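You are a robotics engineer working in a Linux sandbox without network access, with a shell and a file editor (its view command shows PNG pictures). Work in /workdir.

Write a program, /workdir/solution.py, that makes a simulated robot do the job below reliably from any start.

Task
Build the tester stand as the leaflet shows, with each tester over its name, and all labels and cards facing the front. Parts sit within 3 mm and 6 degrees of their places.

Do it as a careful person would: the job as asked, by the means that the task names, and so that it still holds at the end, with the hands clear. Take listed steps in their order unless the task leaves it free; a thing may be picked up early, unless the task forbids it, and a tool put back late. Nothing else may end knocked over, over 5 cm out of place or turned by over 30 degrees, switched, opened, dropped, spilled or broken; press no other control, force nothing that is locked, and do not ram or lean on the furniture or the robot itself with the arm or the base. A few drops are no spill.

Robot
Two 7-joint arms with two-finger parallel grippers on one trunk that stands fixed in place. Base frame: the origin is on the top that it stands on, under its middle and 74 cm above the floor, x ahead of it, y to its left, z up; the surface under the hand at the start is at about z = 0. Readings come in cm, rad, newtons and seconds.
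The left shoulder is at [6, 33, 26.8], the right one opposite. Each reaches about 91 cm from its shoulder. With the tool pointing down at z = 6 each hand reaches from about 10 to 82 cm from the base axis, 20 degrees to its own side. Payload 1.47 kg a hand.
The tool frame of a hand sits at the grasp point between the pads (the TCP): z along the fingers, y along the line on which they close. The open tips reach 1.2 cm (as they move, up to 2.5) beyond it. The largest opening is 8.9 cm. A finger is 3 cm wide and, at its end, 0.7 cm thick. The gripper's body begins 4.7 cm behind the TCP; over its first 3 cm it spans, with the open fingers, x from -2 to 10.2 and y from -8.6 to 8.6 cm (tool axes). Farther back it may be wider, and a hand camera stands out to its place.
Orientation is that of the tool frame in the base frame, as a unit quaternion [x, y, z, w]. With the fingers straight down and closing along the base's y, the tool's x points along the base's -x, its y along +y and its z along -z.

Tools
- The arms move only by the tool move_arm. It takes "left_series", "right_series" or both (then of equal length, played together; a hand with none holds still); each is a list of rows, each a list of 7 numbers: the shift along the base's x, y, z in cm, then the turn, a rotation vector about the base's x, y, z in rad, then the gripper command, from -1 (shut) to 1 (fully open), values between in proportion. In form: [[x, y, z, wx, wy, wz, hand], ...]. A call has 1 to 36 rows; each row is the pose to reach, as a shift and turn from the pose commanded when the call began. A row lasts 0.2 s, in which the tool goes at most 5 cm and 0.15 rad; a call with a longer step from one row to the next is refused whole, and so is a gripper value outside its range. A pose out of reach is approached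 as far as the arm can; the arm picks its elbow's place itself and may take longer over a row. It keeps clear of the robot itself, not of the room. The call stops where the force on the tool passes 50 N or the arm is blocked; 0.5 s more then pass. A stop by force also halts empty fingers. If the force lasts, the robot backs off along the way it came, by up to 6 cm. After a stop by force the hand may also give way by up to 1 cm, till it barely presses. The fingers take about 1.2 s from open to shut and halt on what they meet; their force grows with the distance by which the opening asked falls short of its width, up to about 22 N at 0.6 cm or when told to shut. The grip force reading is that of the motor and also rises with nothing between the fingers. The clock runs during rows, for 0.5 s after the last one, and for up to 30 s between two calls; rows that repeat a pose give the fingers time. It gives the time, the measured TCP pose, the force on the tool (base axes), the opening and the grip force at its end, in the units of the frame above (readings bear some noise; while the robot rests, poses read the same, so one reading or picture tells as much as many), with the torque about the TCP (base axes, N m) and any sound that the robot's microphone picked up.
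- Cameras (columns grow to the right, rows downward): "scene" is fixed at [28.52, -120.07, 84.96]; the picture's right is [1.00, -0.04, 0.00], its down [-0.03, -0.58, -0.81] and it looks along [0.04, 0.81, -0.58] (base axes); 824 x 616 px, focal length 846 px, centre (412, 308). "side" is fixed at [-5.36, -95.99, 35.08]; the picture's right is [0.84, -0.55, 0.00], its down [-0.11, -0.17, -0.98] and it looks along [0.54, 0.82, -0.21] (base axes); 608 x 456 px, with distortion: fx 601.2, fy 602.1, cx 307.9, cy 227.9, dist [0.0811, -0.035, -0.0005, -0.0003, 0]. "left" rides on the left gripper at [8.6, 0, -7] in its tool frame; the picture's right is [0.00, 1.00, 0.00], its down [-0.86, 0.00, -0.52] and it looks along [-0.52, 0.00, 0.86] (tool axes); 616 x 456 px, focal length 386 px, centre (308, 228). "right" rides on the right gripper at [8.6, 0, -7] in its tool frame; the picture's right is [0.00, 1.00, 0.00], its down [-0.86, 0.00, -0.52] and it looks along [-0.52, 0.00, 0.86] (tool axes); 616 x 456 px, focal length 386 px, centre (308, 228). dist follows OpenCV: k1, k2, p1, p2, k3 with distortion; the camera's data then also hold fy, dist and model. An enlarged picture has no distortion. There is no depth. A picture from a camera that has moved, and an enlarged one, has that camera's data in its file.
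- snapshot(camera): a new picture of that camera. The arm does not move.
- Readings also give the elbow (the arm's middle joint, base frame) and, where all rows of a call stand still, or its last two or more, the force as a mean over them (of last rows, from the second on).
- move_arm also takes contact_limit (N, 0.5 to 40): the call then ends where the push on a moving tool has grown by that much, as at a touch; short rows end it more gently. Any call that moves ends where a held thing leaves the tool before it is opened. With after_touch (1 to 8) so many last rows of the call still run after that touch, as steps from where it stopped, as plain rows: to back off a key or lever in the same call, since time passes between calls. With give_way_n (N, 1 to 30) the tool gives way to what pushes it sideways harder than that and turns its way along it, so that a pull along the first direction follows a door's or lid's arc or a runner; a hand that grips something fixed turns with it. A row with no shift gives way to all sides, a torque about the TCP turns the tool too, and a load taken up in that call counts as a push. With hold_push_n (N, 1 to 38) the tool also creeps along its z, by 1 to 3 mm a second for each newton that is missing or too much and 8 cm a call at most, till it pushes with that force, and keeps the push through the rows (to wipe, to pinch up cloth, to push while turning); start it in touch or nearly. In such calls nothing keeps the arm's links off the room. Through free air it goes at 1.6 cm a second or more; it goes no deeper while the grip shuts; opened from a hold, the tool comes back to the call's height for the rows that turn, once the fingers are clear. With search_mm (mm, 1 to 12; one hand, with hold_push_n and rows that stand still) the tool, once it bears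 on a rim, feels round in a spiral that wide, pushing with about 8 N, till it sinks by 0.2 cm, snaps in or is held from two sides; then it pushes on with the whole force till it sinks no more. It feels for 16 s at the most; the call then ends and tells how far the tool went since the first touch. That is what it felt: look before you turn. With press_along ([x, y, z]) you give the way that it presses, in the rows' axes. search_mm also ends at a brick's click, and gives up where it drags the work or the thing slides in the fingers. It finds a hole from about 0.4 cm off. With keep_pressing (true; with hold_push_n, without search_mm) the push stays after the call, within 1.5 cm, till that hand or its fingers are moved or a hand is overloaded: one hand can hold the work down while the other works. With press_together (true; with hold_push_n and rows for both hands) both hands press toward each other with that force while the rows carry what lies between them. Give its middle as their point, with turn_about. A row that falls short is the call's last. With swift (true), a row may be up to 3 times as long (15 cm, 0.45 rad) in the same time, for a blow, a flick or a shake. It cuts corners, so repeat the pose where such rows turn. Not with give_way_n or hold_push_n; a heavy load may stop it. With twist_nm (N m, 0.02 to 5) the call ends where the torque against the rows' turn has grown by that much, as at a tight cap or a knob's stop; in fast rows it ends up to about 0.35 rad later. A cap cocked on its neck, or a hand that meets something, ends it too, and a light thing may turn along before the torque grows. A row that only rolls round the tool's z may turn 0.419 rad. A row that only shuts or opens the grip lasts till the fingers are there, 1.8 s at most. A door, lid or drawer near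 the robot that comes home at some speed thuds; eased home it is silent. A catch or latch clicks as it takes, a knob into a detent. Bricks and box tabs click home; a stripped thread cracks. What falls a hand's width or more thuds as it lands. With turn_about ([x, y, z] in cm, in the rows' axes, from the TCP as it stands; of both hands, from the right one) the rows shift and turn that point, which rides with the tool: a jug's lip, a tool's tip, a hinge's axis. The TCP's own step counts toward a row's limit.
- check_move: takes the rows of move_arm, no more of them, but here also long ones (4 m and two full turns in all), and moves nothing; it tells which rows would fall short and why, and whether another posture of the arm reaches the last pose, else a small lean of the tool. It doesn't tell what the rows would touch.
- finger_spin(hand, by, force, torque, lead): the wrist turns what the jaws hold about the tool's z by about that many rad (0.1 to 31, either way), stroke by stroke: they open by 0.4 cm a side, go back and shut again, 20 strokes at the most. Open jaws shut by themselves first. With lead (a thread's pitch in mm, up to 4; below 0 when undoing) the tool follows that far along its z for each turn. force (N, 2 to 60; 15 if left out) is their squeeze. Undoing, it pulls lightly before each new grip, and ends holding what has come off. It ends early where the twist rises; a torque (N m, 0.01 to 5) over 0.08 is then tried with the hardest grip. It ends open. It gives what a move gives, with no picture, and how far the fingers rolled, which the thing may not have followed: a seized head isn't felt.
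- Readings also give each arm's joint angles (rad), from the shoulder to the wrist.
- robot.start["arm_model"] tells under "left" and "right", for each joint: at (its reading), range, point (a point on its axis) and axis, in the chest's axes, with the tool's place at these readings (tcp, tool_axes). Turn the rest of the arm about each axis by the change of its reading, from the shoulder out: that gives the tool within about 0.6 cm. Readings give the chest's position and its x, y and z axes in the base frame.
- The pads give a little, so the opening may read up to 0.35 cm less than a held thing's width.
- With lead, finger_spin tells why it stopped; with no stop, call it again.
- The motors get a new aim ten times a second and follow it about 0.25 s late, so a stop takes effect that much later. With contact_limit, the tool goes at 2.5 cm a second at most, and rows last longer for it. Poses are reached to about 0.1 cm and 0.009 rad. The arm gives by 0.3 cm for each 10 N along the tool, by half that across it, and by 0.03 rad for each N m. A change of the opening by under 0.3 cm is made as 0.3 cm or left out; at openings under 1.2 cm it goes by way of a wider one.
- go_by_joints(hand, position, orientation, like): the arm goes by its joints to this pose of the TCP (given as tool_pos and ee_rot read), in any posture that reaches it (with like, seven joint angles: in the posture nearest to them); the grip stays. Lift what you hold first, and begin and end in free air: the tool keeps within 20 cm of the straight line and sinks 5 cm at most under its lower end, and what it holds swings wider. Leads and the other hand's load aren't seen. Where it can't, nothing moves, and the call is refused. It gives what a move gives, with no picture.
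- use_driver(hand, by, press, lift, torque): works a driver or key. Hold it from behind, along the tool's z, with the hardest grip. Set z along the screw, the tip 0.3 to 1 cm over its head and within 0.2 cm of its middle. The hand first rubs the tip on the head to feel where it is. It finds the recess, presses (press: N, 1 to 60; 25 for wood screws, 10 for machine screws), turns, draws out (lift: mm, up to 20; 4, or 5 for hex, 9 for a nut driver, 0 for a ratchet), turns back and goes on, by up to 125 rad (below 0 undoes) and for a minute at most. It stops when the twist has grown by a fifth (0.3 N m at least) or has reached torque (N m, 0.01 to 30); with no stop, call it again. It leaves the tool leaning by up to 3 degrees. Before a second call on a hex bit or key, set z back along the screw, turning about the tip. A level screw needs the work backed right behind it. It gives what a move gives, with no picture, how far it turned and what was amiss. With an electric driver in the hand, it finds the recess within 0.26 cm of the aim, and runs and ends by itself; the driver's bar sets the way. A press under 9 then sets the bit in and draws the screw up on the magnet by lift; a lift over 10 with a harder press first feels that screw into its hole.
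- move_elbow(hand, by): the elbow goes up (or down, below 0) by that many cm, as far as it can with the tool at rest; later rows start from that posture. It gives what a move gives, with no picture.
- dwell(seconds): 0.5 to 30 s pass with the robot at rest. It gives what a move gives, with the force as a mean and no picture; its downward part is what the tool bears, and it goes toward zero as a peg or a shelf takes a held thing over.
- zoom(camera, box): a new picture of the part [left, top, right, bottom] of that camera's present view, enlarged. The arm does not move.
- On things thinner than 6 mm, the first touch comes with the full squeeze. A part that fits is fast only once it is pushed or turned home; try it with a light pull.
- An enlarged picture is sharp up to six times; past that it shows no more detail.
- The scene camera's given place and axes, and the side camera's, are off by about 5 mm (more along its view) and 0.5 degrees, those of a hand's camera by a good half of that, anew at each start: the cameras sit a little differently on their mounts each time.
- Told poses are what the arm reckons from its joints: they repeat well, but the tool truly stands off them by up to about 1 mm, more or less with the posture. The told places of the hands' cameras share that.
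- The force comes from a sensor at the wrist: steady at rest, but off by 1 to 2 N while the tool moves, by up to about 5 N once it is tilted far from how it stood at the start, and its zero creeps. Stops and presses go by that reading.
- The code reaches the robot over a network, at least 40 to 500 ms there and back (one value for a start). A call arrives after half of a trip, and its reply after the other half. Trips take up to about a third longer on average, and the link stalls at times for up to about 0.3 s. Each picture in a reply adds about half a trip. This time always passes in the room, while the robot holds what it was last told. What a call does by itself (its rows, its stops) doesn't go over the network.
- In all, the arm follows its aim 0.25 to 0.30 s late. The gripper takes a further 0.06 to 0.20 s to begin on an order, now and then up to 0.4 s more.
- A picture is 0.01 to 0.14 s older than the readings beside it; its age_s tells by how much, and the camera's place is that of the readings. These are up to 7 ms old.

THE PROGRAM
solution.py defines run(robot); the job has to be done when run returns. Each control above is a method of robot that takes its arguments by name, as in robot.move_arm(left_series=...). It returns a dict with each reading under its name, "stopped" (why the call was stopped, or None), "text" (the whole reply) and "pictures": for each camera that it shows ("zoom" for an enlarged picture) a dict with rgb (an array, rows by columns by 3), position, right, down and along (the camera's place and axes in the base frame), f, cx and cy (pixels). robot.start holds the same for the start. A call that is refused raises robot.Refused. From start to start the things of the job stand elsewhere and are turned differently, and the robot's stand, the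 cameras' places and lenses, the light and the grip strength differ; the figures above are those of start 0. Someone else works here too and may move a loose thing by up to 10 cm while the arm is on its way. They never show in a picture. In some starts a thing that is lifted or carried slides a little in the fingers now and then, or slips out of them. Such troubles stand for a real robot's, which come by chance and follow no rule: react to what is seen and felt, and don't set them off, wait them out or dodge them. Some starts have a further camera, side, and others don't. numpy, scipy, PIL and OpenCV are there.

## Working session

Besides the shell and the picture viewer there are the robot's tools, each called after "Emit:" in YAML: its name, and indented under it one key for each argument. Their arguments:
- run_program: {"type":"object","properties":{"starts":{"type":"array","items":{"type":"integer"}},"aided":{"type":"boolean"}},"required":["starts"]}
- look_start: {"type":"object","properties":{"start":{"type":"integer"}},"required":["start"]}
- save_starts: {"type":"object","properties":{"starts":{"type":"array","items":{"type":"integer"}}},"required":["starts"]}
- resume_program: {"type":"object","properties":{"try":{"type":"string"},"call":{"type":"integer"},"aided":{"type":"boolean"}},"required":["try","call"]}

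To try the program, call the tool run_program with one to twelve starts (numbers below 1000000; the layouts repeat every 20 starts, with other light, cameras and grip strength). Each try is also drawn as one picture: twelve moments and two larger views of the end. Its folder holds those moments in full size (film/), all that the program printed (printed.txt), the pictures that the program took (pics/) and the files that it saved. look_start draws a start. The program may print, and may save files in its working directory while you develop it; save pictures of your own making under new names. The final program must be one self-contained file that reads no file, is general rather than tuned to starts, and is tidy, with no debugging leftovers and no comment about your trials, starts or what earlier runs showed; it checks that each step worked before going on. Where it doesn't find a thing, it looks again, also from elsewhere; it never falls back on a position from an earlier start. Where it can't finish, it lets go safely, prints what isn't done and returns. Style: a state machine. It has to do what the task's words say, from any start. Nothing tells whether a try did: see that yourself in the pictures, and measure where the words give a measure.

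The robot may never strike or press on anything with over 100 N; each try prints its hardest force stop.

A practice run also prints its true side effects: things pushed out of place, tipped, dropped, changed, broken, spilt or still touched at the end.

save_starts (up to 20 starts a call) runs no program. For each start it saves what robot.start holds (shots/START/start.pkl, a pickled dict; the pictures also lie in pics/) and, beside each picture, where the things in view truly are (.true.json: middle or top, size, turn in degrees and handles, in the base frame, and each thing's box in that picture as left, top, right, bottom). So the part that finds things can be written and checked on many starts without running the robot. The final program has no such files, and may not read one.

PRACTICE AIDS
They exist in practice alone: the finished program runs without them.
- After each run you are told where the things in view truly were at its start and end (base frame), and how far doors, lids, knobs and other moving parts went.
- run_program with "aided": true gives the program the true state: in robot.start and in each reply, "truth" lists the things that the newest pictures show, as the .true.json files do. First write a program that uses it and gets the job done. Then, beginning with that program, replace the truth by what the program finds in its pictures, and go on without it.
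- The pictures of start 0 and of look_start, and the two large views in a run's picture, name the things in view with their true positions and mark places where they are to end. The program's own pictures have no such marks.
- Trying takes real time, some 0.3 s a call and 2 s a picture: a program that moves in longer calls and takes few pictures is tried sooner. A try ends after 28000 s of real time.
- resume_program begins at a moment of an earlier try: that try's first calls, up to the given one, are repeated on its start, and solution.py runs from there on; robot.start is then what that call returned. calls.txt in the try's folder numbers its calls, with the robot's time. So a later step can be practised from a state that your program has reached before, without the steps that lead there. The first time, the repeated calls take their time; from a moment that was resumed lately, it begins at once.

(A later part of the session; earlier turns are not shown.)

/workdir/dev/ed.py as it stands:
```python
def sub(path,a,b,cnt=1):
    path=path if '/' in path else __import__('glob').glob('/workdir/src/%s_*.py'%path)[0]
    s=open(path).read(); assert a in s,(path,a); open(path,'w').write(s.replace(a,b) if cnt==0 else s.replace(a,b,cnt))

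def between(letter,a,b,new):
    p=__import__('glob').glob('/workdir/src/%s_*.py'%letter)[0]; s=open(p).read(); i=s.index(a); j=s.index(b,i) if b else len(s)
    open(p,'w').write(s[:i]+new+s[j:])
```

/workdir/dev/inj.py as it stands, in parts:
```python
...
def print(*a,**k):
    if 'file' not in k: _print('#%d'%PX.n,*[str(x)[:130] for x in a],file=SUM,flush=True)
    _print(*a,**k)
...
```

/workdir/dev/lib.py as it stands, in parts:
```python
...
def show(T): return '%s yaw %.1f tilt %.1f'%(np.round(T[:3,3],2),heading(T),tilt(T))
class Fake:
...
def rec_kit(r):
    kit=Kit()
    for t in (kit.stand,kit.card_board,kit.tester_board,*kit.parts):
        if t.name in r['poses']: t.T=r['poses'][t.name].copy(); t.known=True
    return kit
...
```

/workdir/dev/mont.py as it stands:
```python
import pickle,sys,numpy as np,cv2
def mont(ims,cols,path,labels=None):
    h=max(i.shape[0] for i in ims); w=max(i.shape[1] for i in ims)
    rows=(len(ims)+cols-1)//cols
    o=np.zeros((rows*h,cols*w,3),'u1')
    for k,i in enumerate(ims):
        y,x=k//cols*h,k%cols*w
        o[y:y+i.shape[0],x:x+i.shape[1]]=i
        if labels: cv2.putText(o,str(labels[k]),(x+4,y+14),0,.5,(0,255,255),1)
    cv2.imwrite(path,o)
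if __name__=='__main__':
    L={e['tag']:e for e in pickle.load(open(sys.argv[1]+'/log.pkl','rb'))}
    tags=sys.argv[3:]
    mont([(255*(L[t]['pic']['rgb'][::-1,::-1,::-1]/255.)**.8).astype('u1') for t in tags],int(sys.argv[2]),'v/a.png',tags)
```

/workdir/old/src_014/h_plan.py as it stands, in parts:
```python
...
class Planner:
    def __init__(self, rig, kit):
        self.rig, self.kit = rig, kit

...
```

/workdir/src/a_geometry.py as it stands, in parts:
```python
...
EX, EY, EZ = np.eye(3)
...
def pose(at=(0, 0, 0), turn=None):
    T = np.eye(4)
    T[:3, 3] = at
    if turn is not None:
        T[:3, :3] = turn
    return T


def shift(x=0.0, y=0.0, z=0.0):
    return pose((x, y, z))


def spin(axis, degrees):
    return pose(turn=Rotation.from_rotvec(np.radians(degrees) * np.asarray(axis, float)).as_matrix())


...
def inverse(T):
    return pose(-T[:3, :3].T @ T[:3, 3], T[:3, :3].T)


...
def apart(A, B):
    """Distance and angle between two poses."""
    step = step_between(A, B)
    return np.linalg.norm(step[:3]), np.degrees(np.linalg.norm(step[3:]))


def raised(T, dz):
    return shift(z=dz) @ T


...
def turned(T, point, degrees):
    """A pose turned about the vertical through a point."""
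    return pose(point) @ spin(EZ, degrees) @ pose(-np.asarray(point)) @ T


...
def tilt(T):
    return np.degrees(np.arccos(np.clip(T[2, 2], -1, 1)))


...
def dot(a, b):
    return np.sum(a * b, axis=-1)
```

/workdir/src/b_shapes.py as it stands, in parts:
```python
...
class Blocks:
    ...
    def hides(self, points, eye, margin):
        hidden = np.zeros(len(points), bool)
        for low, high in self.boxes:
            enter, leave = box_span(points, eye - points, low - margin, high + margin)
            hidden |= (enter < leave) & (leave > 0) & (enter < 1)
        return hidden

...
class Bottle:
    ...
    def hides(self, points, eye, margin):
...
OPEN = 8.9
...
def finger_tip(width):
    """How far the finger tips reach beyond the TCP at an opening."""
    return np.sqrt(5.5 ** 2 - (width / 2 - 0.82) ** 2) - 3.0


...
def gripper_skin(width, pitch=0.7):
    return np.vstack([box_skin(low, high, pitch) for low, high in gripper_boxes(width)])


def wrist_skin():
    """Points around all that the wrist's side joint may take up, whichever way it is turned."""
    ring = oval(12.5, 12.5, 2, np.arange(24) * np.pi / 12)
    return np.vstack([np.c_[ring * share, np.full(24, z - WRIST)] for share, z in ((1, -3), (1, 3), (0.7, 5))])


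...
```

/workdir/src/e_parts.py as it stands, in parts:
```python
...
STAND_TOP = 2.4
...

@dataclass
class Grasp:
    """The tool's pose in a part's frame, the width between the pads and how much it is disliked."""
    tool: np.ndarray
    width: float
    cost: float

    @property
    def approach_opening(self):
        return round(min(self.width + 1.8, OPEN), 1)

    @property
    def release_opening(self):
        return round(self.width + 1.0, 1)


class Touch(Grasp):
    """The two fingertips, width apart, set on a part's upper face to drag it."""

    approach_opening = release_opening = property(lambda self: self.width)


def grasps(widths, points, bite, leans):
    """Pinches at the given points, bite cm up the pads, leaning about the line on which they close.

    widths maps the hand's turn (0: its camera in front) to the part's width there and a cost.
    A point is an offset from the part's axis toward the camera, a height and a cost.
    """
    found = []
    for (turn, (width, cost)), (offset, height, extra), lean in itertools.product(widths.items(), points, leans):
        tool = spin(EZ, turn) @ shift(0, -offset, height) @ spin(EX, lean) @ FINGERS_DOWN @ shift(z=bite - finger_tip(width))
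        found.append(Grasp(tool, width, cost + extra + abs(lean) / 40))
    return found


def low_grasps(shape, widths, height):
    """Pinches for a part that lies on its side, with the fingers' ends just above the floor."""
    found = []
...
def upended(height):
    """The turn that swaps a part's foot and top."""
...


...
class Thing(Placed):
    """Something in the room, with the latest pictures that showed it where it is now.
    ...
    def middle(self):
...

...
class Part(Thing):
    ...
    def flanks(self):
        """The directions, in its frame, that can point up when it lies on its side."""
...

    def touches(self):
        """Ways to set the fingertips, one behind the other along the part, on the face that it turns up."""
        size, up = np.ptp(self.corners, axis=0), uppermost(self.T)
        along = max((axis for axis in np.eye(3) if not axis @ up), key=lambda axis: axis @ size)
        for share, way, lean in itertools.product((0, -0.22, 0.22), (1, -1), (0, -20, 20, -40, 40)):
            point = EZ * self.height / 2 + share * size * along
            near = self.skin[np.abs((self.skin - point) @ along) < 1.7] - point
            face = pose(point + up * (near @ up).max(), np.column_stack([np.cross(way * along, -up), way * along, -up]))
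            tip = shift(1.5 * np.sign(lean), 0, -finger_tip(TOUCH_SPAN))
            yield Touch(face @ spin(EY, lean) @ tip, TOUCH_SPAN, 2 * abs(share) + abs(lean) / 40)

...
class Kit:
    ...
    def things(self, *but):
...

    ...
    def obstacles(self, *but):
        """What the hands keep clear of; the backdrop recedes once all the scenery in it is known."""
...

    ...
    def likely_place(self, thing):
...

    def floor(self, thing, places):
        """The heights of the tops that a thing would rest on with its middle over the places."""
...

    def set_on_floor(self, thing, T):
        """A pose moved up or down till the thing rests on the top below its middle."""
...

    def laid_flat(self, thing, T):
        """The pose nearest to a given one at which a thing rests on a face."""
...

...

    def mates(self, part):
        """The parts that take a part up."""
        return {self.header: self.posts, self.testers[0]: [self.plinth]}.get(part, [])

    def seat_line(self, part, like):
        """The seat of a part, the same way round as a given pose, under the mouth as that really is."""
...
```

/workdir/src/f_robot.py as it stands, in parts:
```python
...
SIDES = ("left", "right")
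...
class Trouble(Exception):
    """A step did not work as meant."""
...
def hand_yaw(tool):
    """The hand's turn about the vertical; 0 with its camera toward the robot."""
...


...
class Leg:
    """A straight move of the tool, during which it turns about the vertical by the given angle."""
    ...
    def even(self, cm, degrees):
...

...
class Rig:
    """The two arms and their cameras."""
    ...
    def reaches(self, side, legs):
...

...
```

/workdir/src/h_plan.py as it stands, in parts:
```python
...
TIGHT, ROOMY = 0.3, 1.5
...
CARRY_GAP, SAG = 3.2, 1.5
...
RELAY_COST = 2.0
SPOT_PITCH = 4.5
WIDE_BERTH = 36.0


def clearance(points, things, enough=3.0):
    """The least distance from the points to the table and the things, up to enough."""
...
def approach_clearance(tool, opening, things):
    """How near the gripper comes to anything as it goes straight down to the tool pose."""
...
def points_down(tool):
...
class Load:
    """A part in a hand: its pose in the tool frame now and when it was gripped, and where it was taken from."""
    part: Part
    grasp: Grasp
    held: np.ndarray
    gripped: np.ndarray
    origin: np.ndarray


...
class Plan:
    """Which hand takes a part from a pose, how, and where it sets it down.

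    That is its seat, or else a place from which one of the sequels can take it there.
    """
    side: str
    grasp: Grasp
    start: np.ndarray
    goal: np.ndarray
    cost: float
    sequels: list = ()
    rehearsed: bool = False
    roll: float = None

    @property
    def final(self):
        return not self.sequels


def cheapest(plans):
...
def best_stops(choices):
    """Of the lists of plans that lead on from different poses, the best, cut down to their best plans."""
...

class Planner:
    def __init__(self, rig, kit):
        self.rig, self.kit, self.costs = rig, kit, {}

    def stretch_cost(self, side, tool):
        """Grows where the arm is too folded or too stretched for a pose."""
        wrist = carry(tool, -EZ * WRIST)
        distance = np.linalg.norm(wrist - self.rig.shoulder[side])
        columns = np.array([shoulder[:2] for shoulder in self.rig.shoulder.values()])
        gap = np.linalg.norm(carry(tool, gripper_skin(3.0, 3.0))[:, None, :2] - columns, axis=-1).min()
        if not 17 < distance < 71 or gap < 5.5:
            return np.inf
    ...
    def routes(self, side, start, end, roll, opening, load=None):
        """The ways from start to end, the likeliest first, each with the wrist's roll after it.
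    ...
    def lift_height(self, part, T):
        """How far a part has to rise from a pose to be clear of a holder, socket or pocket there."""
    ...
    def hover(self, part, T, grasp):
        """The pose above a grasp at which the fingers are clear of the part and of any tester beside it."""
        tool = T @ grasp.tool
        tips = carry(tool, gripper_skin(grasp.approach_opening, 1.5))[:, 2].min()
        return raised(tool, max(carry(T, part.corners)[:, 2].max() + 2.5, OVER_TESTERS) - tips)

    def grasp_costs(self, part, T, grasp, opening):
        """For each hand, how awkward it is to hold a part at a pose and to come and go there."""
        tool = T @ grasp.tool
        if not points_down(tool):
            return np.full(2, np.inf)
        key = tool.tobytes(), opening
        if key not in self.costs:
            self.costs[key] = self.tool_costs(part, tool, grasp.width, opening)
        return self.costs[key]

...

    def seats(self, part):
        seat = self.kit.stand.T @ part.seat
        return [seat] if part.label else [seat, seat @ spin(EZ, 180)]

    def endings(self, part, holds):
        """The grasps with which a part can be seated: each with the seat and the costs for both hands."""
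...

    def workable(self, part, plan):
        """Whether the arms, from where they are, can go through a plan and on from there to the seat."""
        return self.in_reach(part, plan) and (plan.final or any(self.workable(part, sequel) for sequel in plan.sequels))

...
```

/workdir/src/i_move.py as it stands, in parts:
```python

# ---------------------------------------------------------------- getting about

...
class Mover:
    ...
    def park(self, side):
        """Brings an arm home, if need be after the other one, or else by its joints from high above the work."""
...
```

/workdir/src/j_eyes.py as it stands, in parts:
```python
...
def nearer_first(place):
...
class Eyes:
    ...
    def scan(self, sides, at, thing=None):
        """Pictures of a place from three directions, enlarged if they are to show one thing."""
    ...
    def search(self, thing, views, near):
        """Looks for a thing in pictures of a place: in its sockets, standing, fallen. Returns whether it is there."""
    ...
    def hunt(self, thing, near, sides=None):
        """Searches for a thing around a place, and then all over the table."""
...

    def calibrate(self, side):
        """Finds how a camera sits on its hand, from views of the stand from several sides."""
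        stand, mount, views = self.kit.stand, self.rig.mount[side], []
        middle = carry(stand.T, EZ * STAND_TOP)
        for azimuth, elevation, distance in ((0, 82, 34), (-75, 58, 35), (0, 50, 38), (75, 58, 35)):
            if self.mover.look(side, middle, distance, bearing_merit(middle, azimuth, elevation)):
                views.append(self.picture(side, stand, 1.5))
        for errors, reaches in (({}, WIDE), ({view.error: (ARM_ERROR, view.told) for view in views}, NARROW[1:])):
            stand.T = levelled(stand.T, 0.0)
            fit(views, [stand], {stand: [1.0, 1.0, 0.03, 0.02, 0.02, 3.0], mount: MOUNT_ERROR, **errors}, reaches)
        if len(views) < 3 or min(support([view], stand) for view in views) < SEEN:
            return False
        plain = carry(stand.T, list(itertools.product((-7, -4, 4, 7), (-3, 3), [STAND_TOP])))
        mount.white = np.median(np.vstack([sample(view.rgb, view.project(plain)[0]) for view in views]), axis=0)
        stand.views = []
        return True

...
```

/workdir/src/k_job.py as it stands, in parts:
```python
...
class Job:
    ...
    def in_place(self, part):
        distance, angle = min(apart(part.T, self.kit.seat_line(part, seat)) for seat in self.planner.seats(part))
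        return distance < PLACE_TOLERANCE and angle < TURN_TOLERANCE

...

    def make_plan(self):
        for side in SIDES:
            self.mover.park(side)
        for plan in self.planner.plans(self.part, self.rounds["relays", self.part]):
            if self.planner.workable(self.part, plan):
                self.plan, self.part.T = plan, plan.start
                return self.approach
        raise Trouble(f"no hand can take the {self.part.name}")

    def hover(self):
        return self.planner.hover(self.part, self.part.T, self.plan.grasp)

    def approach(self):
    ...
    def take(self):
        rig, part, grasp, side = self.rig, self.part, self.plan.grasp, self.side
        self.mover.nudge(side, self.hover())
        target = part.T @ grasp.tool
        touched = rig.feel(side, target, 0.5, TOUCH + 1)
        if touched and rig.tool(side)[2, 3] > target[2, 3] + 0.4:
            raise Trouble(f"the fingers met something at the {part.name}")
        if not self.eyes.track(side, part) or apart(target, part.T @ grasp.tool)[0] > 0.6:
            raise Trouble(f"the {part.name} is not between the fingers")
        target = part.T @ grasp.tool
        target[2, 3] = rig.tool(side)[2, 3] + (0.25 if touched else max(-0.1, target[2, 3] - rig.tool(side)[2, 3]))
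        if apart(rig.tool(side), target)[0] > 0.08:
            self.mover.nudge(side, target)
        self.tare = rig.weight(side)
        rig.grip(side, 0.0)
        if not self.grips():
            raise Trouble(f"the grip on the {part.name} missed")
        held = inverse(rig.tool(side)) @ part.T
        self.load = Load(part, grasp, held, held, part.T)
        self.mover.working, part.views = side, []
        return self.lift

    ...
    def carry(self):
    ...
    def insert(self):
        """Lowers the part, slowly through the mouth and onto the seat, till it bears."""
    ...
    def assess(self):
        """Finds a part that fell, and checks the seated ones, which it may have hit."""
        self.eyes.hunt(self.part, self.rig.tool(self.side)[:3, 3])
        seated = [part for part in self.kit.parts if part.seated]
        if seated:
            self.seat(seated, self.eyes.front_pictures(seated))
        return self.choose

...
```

```bash
cd /workdir; python3 - <<'E'
import sys; sys.path.insert(0,'dev')
from ed import *
between('e','@dataclass\nclass Grasp:','def grasps(','''@dataclass
class Grasp:
    """The tool's pose in a part's frame, the width between the pads and how much it is disliked.

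    The fingers come down play cm wider than that, rolled aside by an angle that the part follows as they shut.
    """
    tool: np.ndarray
    width: float
    cost: float
    play: float = 1.8
    roll: float = 0.0

    @property
    def approach_opening(self):
        return round(min(self.width + self.play, OPEN), 1)

    @property
    def release_opening(self):
        return round(self.width + min(self.play, 1.0), 1)

    @functools.cached_property
    def entry(self):
        pivot = shift(z=finger_tip(self.width) - 0.5)
        return self.tool @ pivot @ spin(EX, self.roll) @ inverse(pivot)

    @functools.cached_property
    def cramped(self):
        """Its variants for tight spots."""
        return [Grasp(self.tool, self.width, self.cost + abs(roll) / 10, play, roll)
                for play, roll in ((1.0, 0), (1.2, 10), (1.2, -10), (1.8, 10), (1.8, -10), (1.8, 20), (1.8, -20))]


class Touch(Grasp):
    """The two fingertips, width apart, set on a part's upper face to drag it."""


''')
sub('e','TOUCH_SPAN, 2 * abs(share) + abs(lean) / 40)','TOUCH_SPAN, 2 * abs(share) + abs(lean) / 40, play=0.0)')
sub('h','''    side: str
    grasp: Grasp
    start''','''    part: Part
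    side: str
    grasp: Grasp
    start''')
sub('h','''class Planner:
''','''class Planner:
    """Rates the hands' poses and finds the routes between them."""

''')
sub('h','''        tool = T @ grasp.tool
        tips = carry''','''        tool = T @ grasp.entry
        tips = carry''')
between('h','    def grasp_costs(self','    def workable(self','''    def tool_costs(self, tool, width, opening, things):
        """For each hand, how awkward it is to grip or let go at a pose, and to come and go there."""
        if not points_down(tool):
            return BARRED
        costs = np.array([self.stretch_cost(side, tool) for side in SIDES])
        costs += 3 * abs(tool[2, 1]) + max(0, 135 - tilt(tool)) / 8
        eye = carry(tool, self.rig.on_tool[SIDES[0]][:3, 3])
        if costs.min() == np.inf or any(thing.hides(tool[None, :3, 3], eye, 0.0)[0] for thing in things):
            return BARRED
        room = min(approach_clearance(tool, opening, things), clearance(carry(tool, gripper_skin(width)), things),
                   clearance(carry(tool, wrist_skin()), set(things) - {self.kit.trunk}) - 1.0)
        return costs + 2.5 * max(0, 1.0 - room) if room > TIGHT else BARRED

    def plans(self, part, relays):
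        """All ways to get a part to its seat or nearer to it, the best first, given the relays that it has had."""
        ways = Ways(self, part, RELAY_COST * (1 + 2 * relays))
        yield from ways.roomy_plans()
        yield from ways.cramped_plans()
        for blocker in ways.blockers():
            yield from Ways(self, blocker, RELAY_COST, keep_off=part.middle()).cramped_plans()
        yield from ways.drag_plans()

''')
between('h','    def workable(self','''# ---------------------------------------------------------------- getting about''','''    def workable(self, plan):
        """Whether the arms, from where they are, can go through a plan and on from there to the seat."""
        if not plan.rehearsed:
            plan.rehearsed, plan.roll = True, self.rehearse(plan)
        return plan.roll is not None and (plan.final or any(map(self.workable, plan.sequels)))

    def rehearse(self, plan):
        """The wrist's roll over the part from which its arm can go through the whole of a plan, or None."""
        rig, part, side, grasp = self.rig, plan.part, plan.side, plan.grasp
        hover, take = self.hover(part, plan.start, grasp), plan.start @ grasp.entry
        lifted = raised(take, self.lift_height(part, plan.start))
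        put = raised(plan.goal, plan.final * part.drop) @ grasp.tool
        above = raised(plan.goal, CARRY_GAP + plan.final * part.depth) @ grasp.tool
        load, tried = Load(part, grasp, inverse(grasp.tool), inverse(grasp.tool), plan.start), set()
        for legs, roll in self.routes(side, rig.tool(side), hover, rig.roll(side), grasp.approach_opening):
            legs += [Leg(hover, take), Leg(take, lifted)]
            if roll not in tried and rig.reaches(side, legs):
                tried.add(roll)
                if any(rig.reaches(side, legs + onward + [Leg(above, put)])
                       for onward, _ in self.routes(side, lifted, above, roll, grasp.width, load)):
                    return roll
        return None


class Ways:
    """The ways in which one part may get to its seat.

    It goes there straight, or by way of stops on the table, each of which costs a fee: one at which it
    stands and, before that, one at which it lies. No stop is near the place to keep off.
    """

    def __init__(self, planner, part, fee, keep_off=None):
        self.planner, self.kit, self.part, self.fee, self.keep_off = planner, planner.kit, part, fee, keep_off
        self.things, self.costs = self.kit.obstacles(part), {}
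        self.holds = part.grasps + part.low_grasps * part.fallen
        self.upright = [grasp for grasp in self.holds if points_down(grasp.tool)]

    def tool_costs(self, tool, width, opening):
        key = tool.tobytes(), opening
        if key not in self.costs:
            self.costs[key] = self.planner.tool_costs(tool, width, opening, self.things)
        return self.costs[key]

    def take_costs(self, T, grasp):
        tool, opening = T @ grasp.entry, grasp.approach_opening
        costs = self.tool_costs(tool, grasp.width, opening)
        if grasp.roll and costs.min() < np.inf and approach_clearance(tool, opening, [Thing("", self.part.shape, T)]) < 0.2:
            return BARRED
        return costs

    def put_costs(self, T, grasp):
        return self.tool_costs(T @ grasp.tool, grasp.width, grasp.release_opening)

    def alike(self, T):
        return [T] + [T @ upended(self.part.height)] * (self.part.reversible and self.part.fallen)

    def takes(self, T, holds):
        """The grasps with which the part can be taken from a pose, each with the costs for both hands."""
        found = [(start, grasp, grasp.cost + self.take_costs(start, grasp))
                 for start, grasp in itertools.product(self.alike(T), holds)]
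        return sorted((take for take in found if take[2].min() < np.inf), key=lambda take: take[2].min())

    @functools.cached_property
    def endings(self):
        """The grasps with which the part can be seated, each with the seat and the costs for both hands."""
        found = []
        for grasp, seat in itertools.product(self.upright, self.kit.seats(self.part)):
            costs = self.put_costs(raised(seat, self.part.drop), grasp)
            if costs.min() < np.inf:
                found.append((grasp, seat, costs + grasp.cost + 0.5 * max(0, (seat @ grasp.tool)[0, 0] + 0.5)))
        return sorted(found, key=lambda ending: ending[2].min())

    def free_poses(self, attitudes):
        """Poses, within the span of the boards, at which the part rests on one level top with room around it."""
        kit, part = self.kit, self.part
        span = np.vstack([carry(base.T, base.corners) for base in kit.things(*kit.parts)])
        rows = np.arange(span[:, 1].min() + 3, span[:, 1].max() - 2, SPOT_PITCH)
        spots = [spot for spot in itertools.product(np.arange(span[:, 0].max() - 3, 12, -SPOT_PITCH), rows)
                 if self.keep_off is None or np.linalg.norm(self.keep_off[:2] - spot) > ELBOW_ROOM]
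        for spot, attitude in itertools.product(spots, attitudes):
            T = kit.set_on_floor(part, shift(*spot) @ attitude @ shift(z=-part.height / 2))
            corners = carry(T, part.corners)
            floors = kit.floor(part, 0.8 * corners + 0.2 * corners.mean(axis=0))
            footprint = carry(T, part.skin) * (1, 1, 0) + EZ * (floors[0] + 1)
            if np.ptp(floors) == 0 and floors[0] < STAND_TOP and clearance(footprint, self.things) > 0.8:
                yield T

    @functools.cached_property
    def standing_stops(self):
        attitudes = [spin(EZ, turn) for turn in (-90, -135, -45, -180, 0) if self.part.stands_alone]
        return best_stops(self.seating([T], self.endings[:5]) for T in self.free_poses(attitudes))

    @functools.cached_property
    def lying_stops(self):
        """Stops on a flank that a fallen part is near to having up, with its top not pointing away."""
        part = self.part
        nearness = [flank @ part.T[2, :3] for flank in part.flanks()]
        ups = [flank for flank, near in zip(part.flanks(), nearness) if near > max(nearness) - 0.3]
        tipped = [pose(turn=[-EZ, np.cross(up, -EZ), up]) for up in ups if part.fallen and part.stands_alone]
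        attitudes = [spin(EZ, turn) @ T for T in tipped for turn in (0, -45, 45, -90, 90)]
        return best_stops(self.onward(T, self.standing_stops[:6]) for T in self.free_poses(attitudes))

    def seating(self, starts, endings):
        return cheapest(Plan(self.part, side, grasp, start, seat, cost)
                        for start, (grasp, seat, put) in itertools.product(starts, endings)
                        for side, cost in zip(SIDES, put + self.take_costs(start, grasp)))

    def relaying(self, T, holds, stops):
        """Plans that take the part to one of the stops, each of which is given as the plans that lead on from it."""
        takes = self.takes(T, holds)[:12] if stops else []
        return cheapest(Plan(self.part, side, grasp, start, sequels[0].start, self.fee + sequels[0].cost + cost / 2, sequels)
                        for sequels, (start, grasp, take) in itertools.product(stops, takes)
                        for side, cost in zip(SIDES, take + self.put_costs(sequels[0].start, grasp)))

    def onward(self, T, stops):
        return cheapest(self.seating(self.alike(T), self.endings) + self.relaying(T, self.upright, stops))

    def roomy_plans(self):
        T, limit = self.part.T, self.fee + 1 + min((put.min() for _, _, put in self.endings), default=0)
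        yield from [plan for plan in self.onward(T, []) if plan.cost < limit][:8]
        yield from self.onward(T, self.standing_stops)[:60]
        yield from self.relaying(T, self.holds, self.lying_stops)[:30]

    def cramped_plans(self):
        """Plans that take the part to a stop with any grasp at all."""
        holds = self.holds + [variant for grasp in self.holds for variant in grasp.cramped]
        yield from self.relaying(self.part.T, [grasp for grasp in holds if points_down(grasp.tool)], self.standing_stops)[:30]
        yield from self.relaying(self.part.T, holds, self.lying_stops)[:30]

    def blockers(self):
        """The loose parts that keep the hands from this one, those first that alone do so."""
        loose = [part for part in self.kit.parts if part in self.things and part.stands_alone and not part.seated]
        fixed, groups = [thing for thing in self.things if thing not in loose], []
        for start, grasp in itertools.product(self.alike(self.part.T), self.holds):
            costs = functools.partial(self.planner.tool_costs, start @ grasp.tool, grasp.width, grasp.cramped[0].approach_opening)
            if costs(fixed).min() < np.inf:
                groups.append([part for part in loose if costs([part]).min() == np.inf])
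        return dict.fromkeys(itertools.chain(*sorted(groups, key=len)))

    def drag_room(self, T):
        """Below 0 where the dragged part would do more than brush against something."""
        return clearance(carry(T, self.part.skin * (0.75, 0.75, 1)), self.things, 0.05)

    def drag_ways(self):
        """Straight and curved ways on which the part can be dragged, in steps of 1 cm."""
        part, least = self.part, self.drag_room(self.part.T) - 0.05
        for direction, swerve in itertools.product(range(0, 360, 30), (0, -1, 1, -3, 3, -7, 7)):
            along = (self.kit.stand.T @ spin(EZ, direction))[:3, 0] * (1, 1, 0)
            way = (pose(along * cm) @ turned(part.T, part.middle(), swerve * min(cm, 8)) for cm in range(1, 17))
            yield list(itertools.takewhile(lambda T: self.drag_room(T) > least, way))

    def drag_goals(self):
        """The poses that the part can be dragged to, those first at which it is easily gripped from above."""
        part, rated = self.part, []
        probes = [grasp for grasp in self.holds if tilt(self.kit.laid_flat(part, part.T) @ grasp.tool) > 170]
        for T in (T for way in self.drag_ways() for T in way[3::3]):
            flat = self.kit.laid_flat(part, T)
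            cost = min((grasp.cost + self.take_costs(flat, grasp).min() for grasp in probes), default=np.inf)
            if cost < np.inf and self.drag_room(flat) > 0:
                rated.append((cost + np.dot(apart(part.T, T), (0.2, 0.015)) + 2 * apart(T, flat)[0], T))
        return [T for _, T in sorted(rated, key=lambda entry: entry[0])]

    def drag_plans(self):
        """Plans that drag a low part out of a tight spot, to a pose from which there are plans for it."""
        part = self.part
        touches = self.takes(part.T, list(part.touches()))[:8] if part.fallen or part is self.kit.plinth else []
        for goal in self.drag_goals()[:12] if touches else ():
            flat, found = self.kit.laid_flat(part, goal), []
            sequels = cheapest(self.onward(flat, self.standing_stops[:6]) + self.relaying(flat, self.holds, self.lying_stops[:6]))
            for start, touch, costs in touches if sequels else ():
                end = goal @ inverse(part.T) @ start
                way = Leg(start @ touch.tool, end @ touch.tool).even(3, 20)
                costs = costs + np.max([self.tool_costs(tool, touch.width, touch.width) for tool in way], axis=0)
                found += [Plan(part, side, touch, start, end, cost, sequels[:6]) for side, cost in zip(SIDES, costs)]
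            yield from cheapest(found)[:4]


''')
sub('h','WIDE_BERTH = 36.0\n','WIDE_BERTH, ELBOW_ROOM = 36.0, 16.0\nBARRED = np.full(2, np.inf)\n')
sub('h','self.rig, self.kit, self.costs = rig, kit, {}','self.rig, self.kit = rig, kit')
sub('e','''    def mates(self, part):''','''    def seats(self, part):
        seat = self.stand.T @ part.seat
        return [seat] if part.label else [seat, seat @ spin(EZ, 180)]

    def mates(self, part):''')
sub('k','self.planner.seats(part)','self.kit.seats(part)')
between('k','    def make_plan(self):','    def hover(self):','''    def make_plan(self):
        for side in SIDES:
            self.mover.park(side)
        plans = self.planner.plans(self.part, self.rounds["relays", self.part])
        plan = next(filter(self.planner.workable, plans), None)
        if plan is None:
            self.eyes.find_scenery()
            raise Trouble(f"no hand can take the {self.part.name}")
        self.plan, self.part, plan.part.T = plan, plan.part, plan.start
        return self.approach

''')
sub('k','''        target = part.T @ grasp.tool
        touched''','''        target = part.T @ grasp.entry
        touched''')
sub('k','''apart(target, part.T @ grasp.tool)[0] > 0.6:''','''apart(target, part.T @ grasp.entry)[0] > 0.6:''')
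sub('k','''        target = part.T @ grasp.tool
        target[2, 3]''','''        target = part.T @ grasp.entry
        target[2, 3]''')
sub('k','''        held = inverse(rig.tool(side)) @ part.T
''','''        held = inverse(rig.tool(side)) @ part.T @ grasp.entry @ inverse(grasp.tool)
''')
sub('k','''        self.eyes.hunt(self.part, self.rig.tool(self.side)[:3, 3])
''','''        self.part.known, place = False, self.rig.tool(self.side)[:3, 3]
        self.eyes.find_scenery()
        self.eyes.hunt(self.part, place)
''')
sub('j','''    def calibrate(self, side):''','''    def find_scenery(self):
        """Finds what stands behind the work, so that the hands may go nearer to it."""
        for thing in self.kit.scenery:
            if not thing.known:
                place = self.kit.likely_place(thing)
                views = self.scan(nearer_first(place), place)
                if views:
                    self.search(thing, views, place)

    def calibrate(self, side):''')
E
cat > dev/t5.py <<'E'
"""t5.py run call [real]: plans offline for the part last looked at before that call"""
exec(open('/workdir/dev/lib.py').read())
run,n=sys.argv[1],int(sys.argv[2])
R=[r for r in pickle.load(open('/workdir/runs/'+run+'/rec.pkl','rb')) if r['n']<=n]; r=R[-1]
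kit=rec_kit(r); part=[p for p in kit.parts if p.name==r['things'][0]][0]; lay=int(run.split('start')[1])%20
for p in kit.parts:
    if apart(p.T,kit.seat_line(p,p.T))[0]<.3: p.on_stand=inverse(kit.stand.T)@p.T
true_scenery(kit,lay)
rig=Rig(Fake(lay)); pl=Planner(rig,kit); print(part.name,show(part.T))
t0=time.time(); last=None; k=0
for i,p in enumerate(pl.plans(part,0)):
    key=p.part,type(p.grasp),p.final,p.final or tilt(p.goal)>20,p.grasp.play,p.grasp.roll
    k=k+1 if key==last else 0; last=key
    if k<1: print(i,'%.0fs'%(time.time()-t0),desc(p))
print('end %.0fs'%(time.time()-t0))
E
cat >> dev/lib.py <<'E'
def true_scenery(kit,n):
    T={}
    for f in glob.glob('/workdir/shots/%d/pics/*.true.json'%n):
        for t in json.load(open(f))['things']: T[t['name']]=t
    def P(n): t=T[n]; return pose((*t['centre'][:2],0))@spin(EZ,t['yaw'])
    for th,tr in zip(kit.scenery,(P('linen basket')@shift(0,-11.2),P('tester stand leaflet')@shift(0,-9.65))): th.T=tr; th.known=True
def desc(p):
    g=p.grasp.tool; t=p.start@g
    return '%s %s %s%.1f at%.1f play%.1f roll%.0f yaw %.0f>%.0f tilt %.0f'%(p.part.name,type(p.grasp).__name__,p.side[0].upper(),p.cost,g[2,3],p.grasp.play,p.grasp.roll,hand_yaw(t),hand_yaw(p.goal@g),180-tilt(t))+('' if p.final else ' @'+show(p.goal)+' | '+desc(p.sequels[0]))
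E
grep -n "MAKE_PLAN" runs/031_start10/log.txt | tail -2
export OMP_NUM_THREADS=1 OPENBLAS_NUM_THREADS=1; python3 dev/t5.py 031_start12 482 > v/o1.txt 2>&1 & python3 dev/t5.py 031_start10 9999 > v/o2.txt 2>&1; wait; for f in v/o1.txt v/o2.txt; do head -12 $f | cut -c1-200; tail -2 $f| cut -c1-200; done
```

```text
44:#136 t=244 rt=185 MAKE_PLAN right post
51:#150 t=296 rt=289 MAKE_PLAN right post
plinth [ 27.88 -25.67   0.64] yaw 1.8 tilt 0.0
Traceback (most recent call last):
  File "/workdir/dev/t5.py", line 11, in <module>
    for i,p in enumerate(pl.plans(part,0)):
               ~~~~~~~~~^^^^^^^^^^^^^^^^^^
  File "all", line 1529, in plans
NameError: name 'Ways' is not defined
  File "all", line 1529, in plans
NameError: name 'Ways' is not defined
right post [35.14  3.46  0.72] yaw -151.3 tilt 90.3
Traceback (most recent call last):
  File "/workdir/dev/t5.py", line 11, in <module>
    for i,p in enumerate(pl.plans(part,0)):
               ~~~~~~~~~^^^^^^^^^^^^^^^^^^
  File "all", line 1529, in plans
NameError: name 'Ways' is not defined
  File "all", line 1529, in plans
NameError: name 'Ways' is not definedTraceback (most recent call last):
  File "<stdin>", line 78, in <module>
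  File "/workdir/dev/ed.py", line 6, in between
    p=__import__('glob').glob('/workdir/src/%s_*.py'%letter)[0]; s=open(p).read(); i=s.index(a); j=s.index(b,i) if b else len(s)
                                                                                                   ~~~~~~~^^^^^
ValueError: substring not found
```

```bash
cd /workdir; python3 - <<'E'
import sys; sys.path.insert(0,'dev')
from ed import *
between('h','    def workable(self',None,'''    def workable(self, plan):
        """Whether the arms, from where they are, can go through a plan and on from there to the seat."""
        if not plan.rehearsed:
            plan.rehearsed, plan.roll = True, self.rehearse(plan)
        return plan.roll is not None and (plan.final or any(map(self.workable, plan.sequels)))

    def rehearse(self, plan):
        """The wrist's roll over the part from which its arm can go through the whole of a plan, or None."""
        rig, part, side, grasp = self.rig, plan.part, plan.side, plan.grasp
        hover, take = self.hover(part, plan.start, grasp), plan.start @ grasp.entry
        lifted = raised(take, self.lift_height(part, plan.start))
        put = raised(plan.goal, plan.final * part.drop) @ grasp.tool
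        above = raised(plan.goal, CARRY_GAP + plan.final * part.depth) @ grasp.tool
        load, tried = Load(part, grasp, inverse(grasp.tool), inverse(grasp.tool), plan.start), set()
        for legs, roll in self.routes(side, rig.tool(side), hover, rig.roll(side), grasp.approach_opening):
            legs += [Leg(hover, take), Leg(take, lifted)]
            if roll not in tried and rig.reaches(side, legs):
                tried.add(roll)
                if any(rig.reaches(side, legs + onward + [Leg(above, put)])
                       for onward, _ in self.routes(side, lifted, above, roll, grasp.width, load)):
                    return roll
        return None


class Ways:
    """The ways in which one part may get to its seat.

    It goes there straight, or by way of stops on the table, each of which costs a fee: one at which it
    stands and, before that, one at which it lies. No stop is near the place to keep off.
    """

    def __init__(self, planner, part, fee, keep_off=None):
        self.planner, self.kit, self.part, self.fee, self.keep_off = planner, planner.kit, part, fee, keep_off
        self.things, self.costs = self.kit.obstacles(part), {}
        self.holds = part.grasps + part.low_grasps * part.fallen
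        self.upright = [grasp for grasp in self.holds if points_down(grasp.tool)]

    def tool_costs(self, tool, width, opening):
        key = tool.tobytes(), opening
        if key not in self.costs:
            self.costs[key] = self.planner.tool_costs(tool, width, opening, self.things)
        return self.costs[key]

    def take_costs(self, T, grasp):
        tool, opening = T @ grasp.entry, grasp.approach_opening
        costs = self.tool_costs(tool, grasp.width, opening)
        if grasp.roll and costs.min() < np.inf and approach_clearance(tool, opening, [Thing("", self.part.shape, T)]) < 0.2:
            return BARRED
        return costs

    def put_costs(self, T, grasp):
        return self.tool_costs(T @ grasp.tool, grasp.width, grasp.release_opening)

    def alike(self, T):
        return [T] + [T @ upended(self.part.height)] * (self.part.reversible and self.part.fallen)

    def takes(self, T, holds):
        """The grasps with which the part can be taken from a pose, each with the costs for both hands."""
        found = [(start, grasp, grasp.cost + self.take_costs(start, grasp))
                 for start, grasp in itertools.product(self.alike(T), holds)]
        return sorted((take for take in found if take[2].min() < np.inf), key=lambda take: take[2].min())

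    @functools.cached_property
    def endings(self):
        """The grasps with which the part can be seated, each with the seat and the costs for both hands."""
        found = []
        for grasp, seat in itertools.product(self.upright, self.kit.seats(self.part)):
            costs = self.put_costs(raised(seat, self.part.drop), grasp)
            if costs.min() < np.inf:
                found.append((grasp, seat, costs + grasp.cost + 0.5 * max(0, (seat @ grasp.tool)[0, 0] + 0.5)))
        return sorted(found, key=lambda ending: ending[2].min())

    def free_poses(self, attitudes):
        """Poses, within the span of the boards, at which the part rests on one level top with room around it."""
        kit, part = self.kit, self.part
        span = np.vstack([carry(base.T, base.corners) for base in kit.things(*kit.parts)])
        rows = np.arange(span[:, 1].min() + 3, span[:, 1].max() - 2, SPOT_PITCH)
        spots = [spot for spot in itertools.product(np.arange(span[:, 0].max() - 3, 12, -SPOT_PITCH), rows)
                 if self.keep_off is None or np.linalg.norm(self.keep_off[:2] - spot) > ELBOW_ROOM]
        for spot, attitude in itertools.product(spots, attitudes):
            T = kit.set_on_floor(part, shift(*spot) @ attitude @ shift(z=-part.height / 2))
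            corners = carry(T, part.corners)
            floors = kit.floor(part, 0.8 * corners + 0.2 * corners.mean(axis=0))
            footprint = carry(T, part.skin) * (1, 1, 0) + EZ * (floors[0] + 1)
            if np.ptp(floors) == 0 and floors[0] < STAND_TOP and clearance(footprint, self.things) > 0.8:
                yield T

    @functools.cached_property
    def standing_stops(self):
        attitudes = [spin(EZ, turn) for turn in (-90, -135, -45, -180, 0) if self.part.stands_alone]
        return best_stops(self.seating([T], self.endings[:5]) for T in self.free_poses(attitudes))

    @functools.cached_property
    def lying_stops(self):
        """Stops on a flank that a fallen part is near to having up, with its top not pointing away."""
        part = self.part
        nearness = [flank @ part.T[2, :3] for flank in part.flanks()]
        ups = [flank for flank, near in zip(part.flanks(), nearness) if near > max(nearness) - 0.3]
        tipped = [pose(turn=[-EZ, np.cross(up, -EZ), up]) for up in ups if part.fallen and part.stands_alone]
        attitudes = [spin(EZ, turn) @ T for T in tipped for turn in (0, -45, 45, -90, 90)]
        return best_stops(self.onward(T, self.standing_stops[:6]) for T in self.free_poses(attitudes))

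    def seating(self, starts, endings):
        return cheapest(Plan(self.part, side, grasp, start, seat, cost)
                        for start, (grasp, seat, put) in itertools.product(starts, endings)
                        for side, cost in zip(SIDES, put + self.take_costs(start, grasp)))

    def relaying(self, T, holds, stops):
        """Plans that take the part to one of the stops, each of which is given as the plans that lead on from it."""
        takes = self.takes(T, holds)[:12] if stops else []
        return cheapest(Plan(self.part, side, grasp, start, sequels[0].start, self.fee + sequels[0].cost + cost / 2, sequels)
                        for sequels, (start, grasp, take) in itertools.product(stops, takes)
                        for side, cost in zip(SIDES, take + self.put_costs(sequels[0].start, grasp)))

    def onward(self, T, stops):
        return cheapest(self.seating(self.alike(T), self.endings) + self.relaying(T, self.upright, stops))

    def roomy_plans(self):
        T, limit = self.part.T, self.fee + 1 + min((put.min() for _, _, put in self.endings), default=0)
        yield from [plan for plan in self.onward(T, []) if plan.cost < limit][:8]
        yield from self.onward(T, self.standing_stops)[:60]
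        yield from self.relaying(T, self.holds, self.lying_stops)[:30]

    def cramped_plans(self):
        """Plans that take the part to a stop with any grasp at all."""
        holds = self.holds + [variant for grasp in self.holds for variant in grasp.cramped]
        yield from self.relaying(self.part.T, [grasp for grasp in holds if points_down(grasp.tool)], self.standing_stops)[:30]
        yield from self.relaying(self.part.T, holds, self.lying_stops)[:30]

    def blockers(self):
        """The loose parts that keep the hands from this one, those first that alone do so."""
        loose = [part for part in self.kit.parts if part in self.things and part.stands_alone and not part.seated]
        fixed, groups = [thing for thing in self.things if thing not in loose], []
        for start, grasp in itertools.product(self.alike(self.part.T), self.holds):
            costs = functools.partial(self.planner.tool_costs, start @ grasp.tool, grasp.width, grasp.cramped[0].approach_opening)
            if costs(fixed).min() < np.inf:
                groups.append([part for part in loose if costs([part]).min() == np.inf])
        return dict.fromkeys(itertools.chain(*sorted(groups, key=len)))

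    def drag_room(self, T):
        """Below 0 where the dragged part would do more than brush against something."""
        return clearance(carry(T, self.part.skin * (0.75, 0.75, 1)), self.things, 0.05)

    def drag_ways(self):
        """Straight and curved ways on which the part can be dragged, in steps of 1 cm."""
        part, least = self.part, self.drag_room(self.part.T) - 0.05
        for direction, swerve in itertools.product(range(0, 360, 30), (0, -1, 1, -3, 3, -7, 7)):
            along = (self.kit.stand.T @ spin(EZ, direction))[:3, 0] * (1, 1, 0)
            way = (pose(along * cm) @ turned(part.T, part.middle(), swerve * min(cm, 8)) for cm in range(1, 17))
            yield list(itertools.takewhile(lambda T: self.drag_room(T) > least, way))

    def drag_goals(self):
        """The poses that the part can be dragged to, those first at which it is easily gripped from above."""
        part, rated = self.part, []
        probes = [grasp for grasp in self.holds if tilt(self.kit.laid_flat(part, part.T) @ grasp.tool) > 170]
        for T in (T for way in self.drag_ways() for T in way[3::3]):
            flat = self.kit.laid_flat(part, T)
            cost = min((grasp.cost + self.take_costs(flat, grasp).min() for grasp in probes), default=np.inf)
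            if cost < np.inf and self.drag_room(flat) > 0:
                rated.append((cost + np.dot(apart(part.T, T), (0.2, 0.015)) + 2 * apart(T, flat)[0], T))
        return [T for _, T in sorted(rated, key=lambda entry: entry[0])]

    def drag_plans(self):
        """Plans that drag a low part out of a tight spot, to a pose from which there are plans for it."""
        part = self.part
        touches = self.takes(part.T, list(part.touches()))[:8] if part.fallen or part is self.kit.plinth else []
        for goal in self.drag_goals()[:12] if touches else ():
            flat, found = self.kit.laid_flat(part, goal), []
            sequels = cheapest(self.onward(flat, self.standing_stops[:6]) + self.relaying(flat, self.holds, self.lying_stops[:6]))
            for start, touch, costs in touches if sequels else ():
                end = goal @ inverse(part.T) @ start
                way = Leg(start @ touch.tool, end @ touch.tool).even(3, 20)
                costs = costs + np.max([self.tool_costs(tool, touch.width, touch.width) for tool in way], axis=0)
                found += [Plan(part, side, touch, start, end, cost, sequels[:6]) for side, cost in zip(SIDES, costs)]
            yield from cheapest(found)[:4]
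''')
sub('h','WIDE_BERTH = 36.0\n','WIDE_BERTH, ELBOW_ROOM = 36.0, 16.0\nBARRED = np.full(2, np.inf)\n')
sub('h','self.rig, self.kit, self.costs = rig, kit, {}','self.rig, self.kit = rig, kit')
sub('e','''    def mates(self, part):''','''    def seats(self, part):
        seat = self.stand.T @ part.seat
        return [seat] if part.label else [seat, seat @ spin(EZ, 180)]

    def mates(self, part):''')
sub('k','self.planner.seats(part)','self.kit.seats(part)')
between('k','    def make_plan(self):','    def hover(self):','''    def make_plan(self):
        for side in SIDES:
            self.mover.park(side)
        plans = self.planner.plans(self.part, self.rounds["relays", self.part])
        plan = next(filter(self.planner.workable, plans), None)
        if plan is None:
            self.eyes.find_scenery()
            raise Trouble(f"no hand can take the {self.part.name}")
        self.plan, self.part, plan.part.T = plan, plan.part, plan.start
        return self.approach

''')
sub('k','''        target = part.T @ grasp.tool
        touched''','''        target = part.T @ grasp.entry
        touched''')
sub('k','''apart(target, part.T @ grasp.tool)[0] > 0.6:''','''apart(target, part.T @ grasp.entry)[0] > 0.6:''')
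sub('k','''        target = part.T @ grasp.tool
        target[2, 3]''','''        target = part.T @ grasp.entry
        target[2, 3]''')
sub('k','''        held = inverse(rig.tool(side)) @ part.T
''','''        held = inverse(rig.tool(side)) @ part.T @ grasp.entry @ inverse(grasp.tool)
''')
sub('k','''        self.eyes.hunt(self.part, self.rig.tool(self.side)[:3, 3])
''','''        self.part.known, place = False, self.rig.tool(self.side)[:3, 3]
        self.eyes.find_scenery()
        self.eyes.hunt(self.part, place)
''')
sub('j','''    def calibrate(self, side):''','''    def find_scenery(self):
        """Finds what stands behind the work, so that the hands may go nearer to it."""
        for thing in self.kit.scenery:
            if not thing.known:
                place = self.kit.likely_place(thing)
                views = self.scan(nearer_first(place), place)
                if views:
                    self.search(thing, views, place)

    def calibrate(self, side):''')
E
export OMP_NUM_THREADS=1 OPENBLAS_NUM_THREADS=1; python3 dev/t5.py 031_start12 482 > v/o1.txt 2>&1 & python3 dev/t5.py 031_start10 9999 > v/o2.txt 2>&1; wait; for f in v/o1.txt v/o2.txt; do head -9 $f | cut -c1-170; tail -2 $f| cut -c1-170; done
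```

```text
plinth [ 27.88 -25.67   0.64] yaw 1.8 tilt 0.0
0 15s plinth Grasp L4.4 at3.9 play1.2 roll-10 yaw -88>-180 tilt 0 @[ 28.43 -20.39   0.6 ] yaw -90.0 tilt 0.0 | plinth Grasp L1.3 at3.9 play1.8 roll0 yaw -180>1 tilt 7
1 15s plinth Grasp L4.4 at3.9 play1.8 roll-10 yaw -88>-180 tilt 0 @[ 28.43 -20.39   0.6 ] yaw -90.0 tilt 0.0 | plinth Grasp L1.3 at3.9 play1.8 roll0 yaw -180>1 tilt 7
2 15s plinth Grasp L4.4 at3.9 play1.2 roll-10 yaw -88>-180 tilt 0 @[ 19.43 -20.39   0.  ] yaw -90.0 tilt 0.0 | plinth Grasp L1.3 at3.9 play1.8 roll0 yaw 0>1 tilt 7
3 15s plinth Grasp L4.4 at3.9 play1.8 roll-10 yaw -88>-180 tilt 0 @[ 19.43 -20.39   0.  ] yaw -90.0 tilt 0.0 | plinth Grasp L1.3 at3.9 play1.8 roll0 yaw 0>1 tilt 7
4 15s plinth Grasp L4.4 at3.9 play1.2 roll-10 yaw -88>-180 tilt 0 @[ 19.43 -15.89   0.  ] yaw -90.0 tilt 0.0 | plinth Grasp L1.3 at3.9 play1.8 roll0 yaw 0>1 tilt 7
5 15s plinth Grasp L4.4 at3.9 play1.8 roll-10 yaw -88>-180 tilt 0 @[ 19.43 -15.89   0.  ] yaw -90.0 tilt 0.0 | plinth Grasp L1.3 at3.9 play1.8 roll0 yaw 0>1 tilt 7
6 15s plinth Grasp L4.4 at3.9 play1.2 roll-10 yaw -88>135 tilt 0 @[ 19.43 -15.89   0.  ] yaw -135.0 tilt 0.0 | plinth Grasp L1.3 at3.9 play1.8 roll0 yaw -45>1 tilt 7
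7 15s plinth Grasp L4.4 at3.9 play1.8 roll-10 yaw -88>135 tilt 0 @[ 19.43 -15.89   0.  ] yaw -135.0 tilt 0.0 | plinth Grasp L1.3 at3.9 play1.8 roll0 yaw -45>1 tilt 7
118 67s night lotion Grasp R2.4 at7.1 play1.8 roll0 yaw -22>-0 tilt 0 @[19.43 -6.89  0.  ] yaw -180.0 tilt 0.0 | night lotion Grasp R0.4 at6.9 play1.8 roll0 yaw -90>1 til
end 93s
right post [35.14  3.46  0.72] yaw -151.3 tilt 90.3
0 94s right post Touch L0.3 at5.0 play0.0 roll0 yaw -170>-142 tilt 1 @[33.15  6.47  0.72] yaw -123.3 tilt 90.3 | right post Grasp R4.4 at11.4 play1.8 roll0 yaw 128>-93 ti
end 102s
0 94s right post Touch L0.3 at5.0 play0.0 roll0 yaw -170>-142 tilt 1 @[33.15  6.47  0.72] yaw -123.3 tilt 90.3 | right post Grasp R4.4 at11.4 play1.8 roll0 yaw 128>-93 ti
end 102s
```

```bash
cd /workdir; python3 - <<'E'
import sys; sys.path.insert(0,'dev')
from ed import *
between('e','        return [Grasp(self.tool, self.width, self.cost + abs(roll)','class Touch','''        rolled = [(play, way * roll, rise) for way in (1, -1)
                  for play, roll, rise in ((1.2, 10, 0), (1.2, 10, 0.15), (1.8, 10, 0), (1.8, 20, 0))]
        return [Grasp(self.tool @ shift(z=-rise), self.width, self.cost + abs(roll) / 10 + 3 * rise, play, roll)
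                for play, roll, rise in [(1.0, 0, 0), *rolled]]


''')
between('h','    def take_costs(self','    def put_costs','''    def take_costs(self, T, grasp):
        costs = self.tool_costs(T @ grasp.entry, grasp.width, grasp.approach_opening)
        return BARRED if grasp.roll and costs.min() < np.inf and not self.straddles(T, grasp) else costs

    def straddles(self, T, grasp):
        """Whether both fingers come down beside the part, and far enough."""
        tool, part = T @ grasp.entry, Thing(self.part.name, self.part.shape, T)
        tips = carry(tool, [(0, way * grasp.width / 2, finger_tip(grasp.width)) for way in (1, -1)])
        return (tips[:, 2].max() < carry(T, part.corners)[:, 2].max() - 0.4
                and approach_clearance(tool, grasp.approach_opening, [part]) > 0.2)

''')
E
export OMP_NUM_THREADS=1 OPENBLAS_NUM_THREADS=1; python3 dev/t5.py 031_start10 9999 > v/o2.txt 2>&1 &
grep -n "inspect\|search plinth" runs/031_start11/log.txt | tail -8 | cut -c1-200; wait; for f in v/o2.txt; do head -4 $f | cut -c1-170; tail -2 $f| cut -c1-170; done
```

```text
307:    #745 search plinth -> True [ 24.67 -16.24   2.93] y-132.2 t90.1 err [ 0.05 -0.04  0.03] dyaw 116.8 ttilt 90 sup 0.80 cpu 19
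308:    #758 inspect plinth  -> None [ 24.62 -16.22   2.93] y-126.4 t90.1 err [ 0.01 -0.01  0.03] dyaw 122.6 ttilt 90 sup [0.69, 0.99, 0.72]
313:    #771 search plinth -> True [ 24.66 -16.23   2.94] y-142.7 t90.0 err [ 0.05 -0.03  0.04] dyaw 106.3 ttilt 90 sup 0.80 cpu 21
314:    #784 inspect plinth  -> None [ 24.61 -16.27   2.93] y-123.1 t90.1 err [-0.   -0.06  0.03] dyaw 125.9 ttilt 90 sup [0.68, 0.98, 0.72]
319:    #797 search plinth -> True [ 24.67 -16.22   2.94] y-139.5 t90.0 err [ 0.05 -0.01  0.04] dyaw 109.5 ttilt 90 sup 0.81 cpu 17
320:    #810 inspect plinth  -> None [ 24.62 -16.25   2.93] y-124.9 t90.1 err [ 0.01 -0.04  0.03] dyaw 124.1 ttilt 90 sup [0.69, 1.0, 0.72]
325:    #823 search plinth -> True [ 24.66 -16.23   2.93] y-148.9 t90.0 err [ 0.04 -0.02  0.03] dyaw 100.1 ttilt 90 sup 0.80 cpu 15
326:    #836 inspect plinth  -> None [ 24.64 -16.23   2.94] y-126.9 t90.1 err [ 0.03 -0.02  0.03] dyaw 122.1 ttilt 90 sup [0.69, 0.98, 0.72]
right post [35.14  3.46  0.72] yaw -151.3 tilt 90.3
0 88s right post Touch L0.3 at5.0 play0.0 roll0 yaw -170>-142 tilt 1 @[33.15  6.47  0.72] yaw -123.3 tilt 90.3 | right post Grasp R4.4 at11.4 play1.8 roll0 yaw 128>-93 ti
end 95s
0 88s right post Touch L0.3 at5.0 play0.0 roll0 yaw -170>-142 tilt 1 @[33.15  6.47  0.72] yaw -123.3 tilt 90.3 | right post Grasp R4.4 at11.4 play1.8 roll0 yaw 128>-93 ti
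end 95s
```

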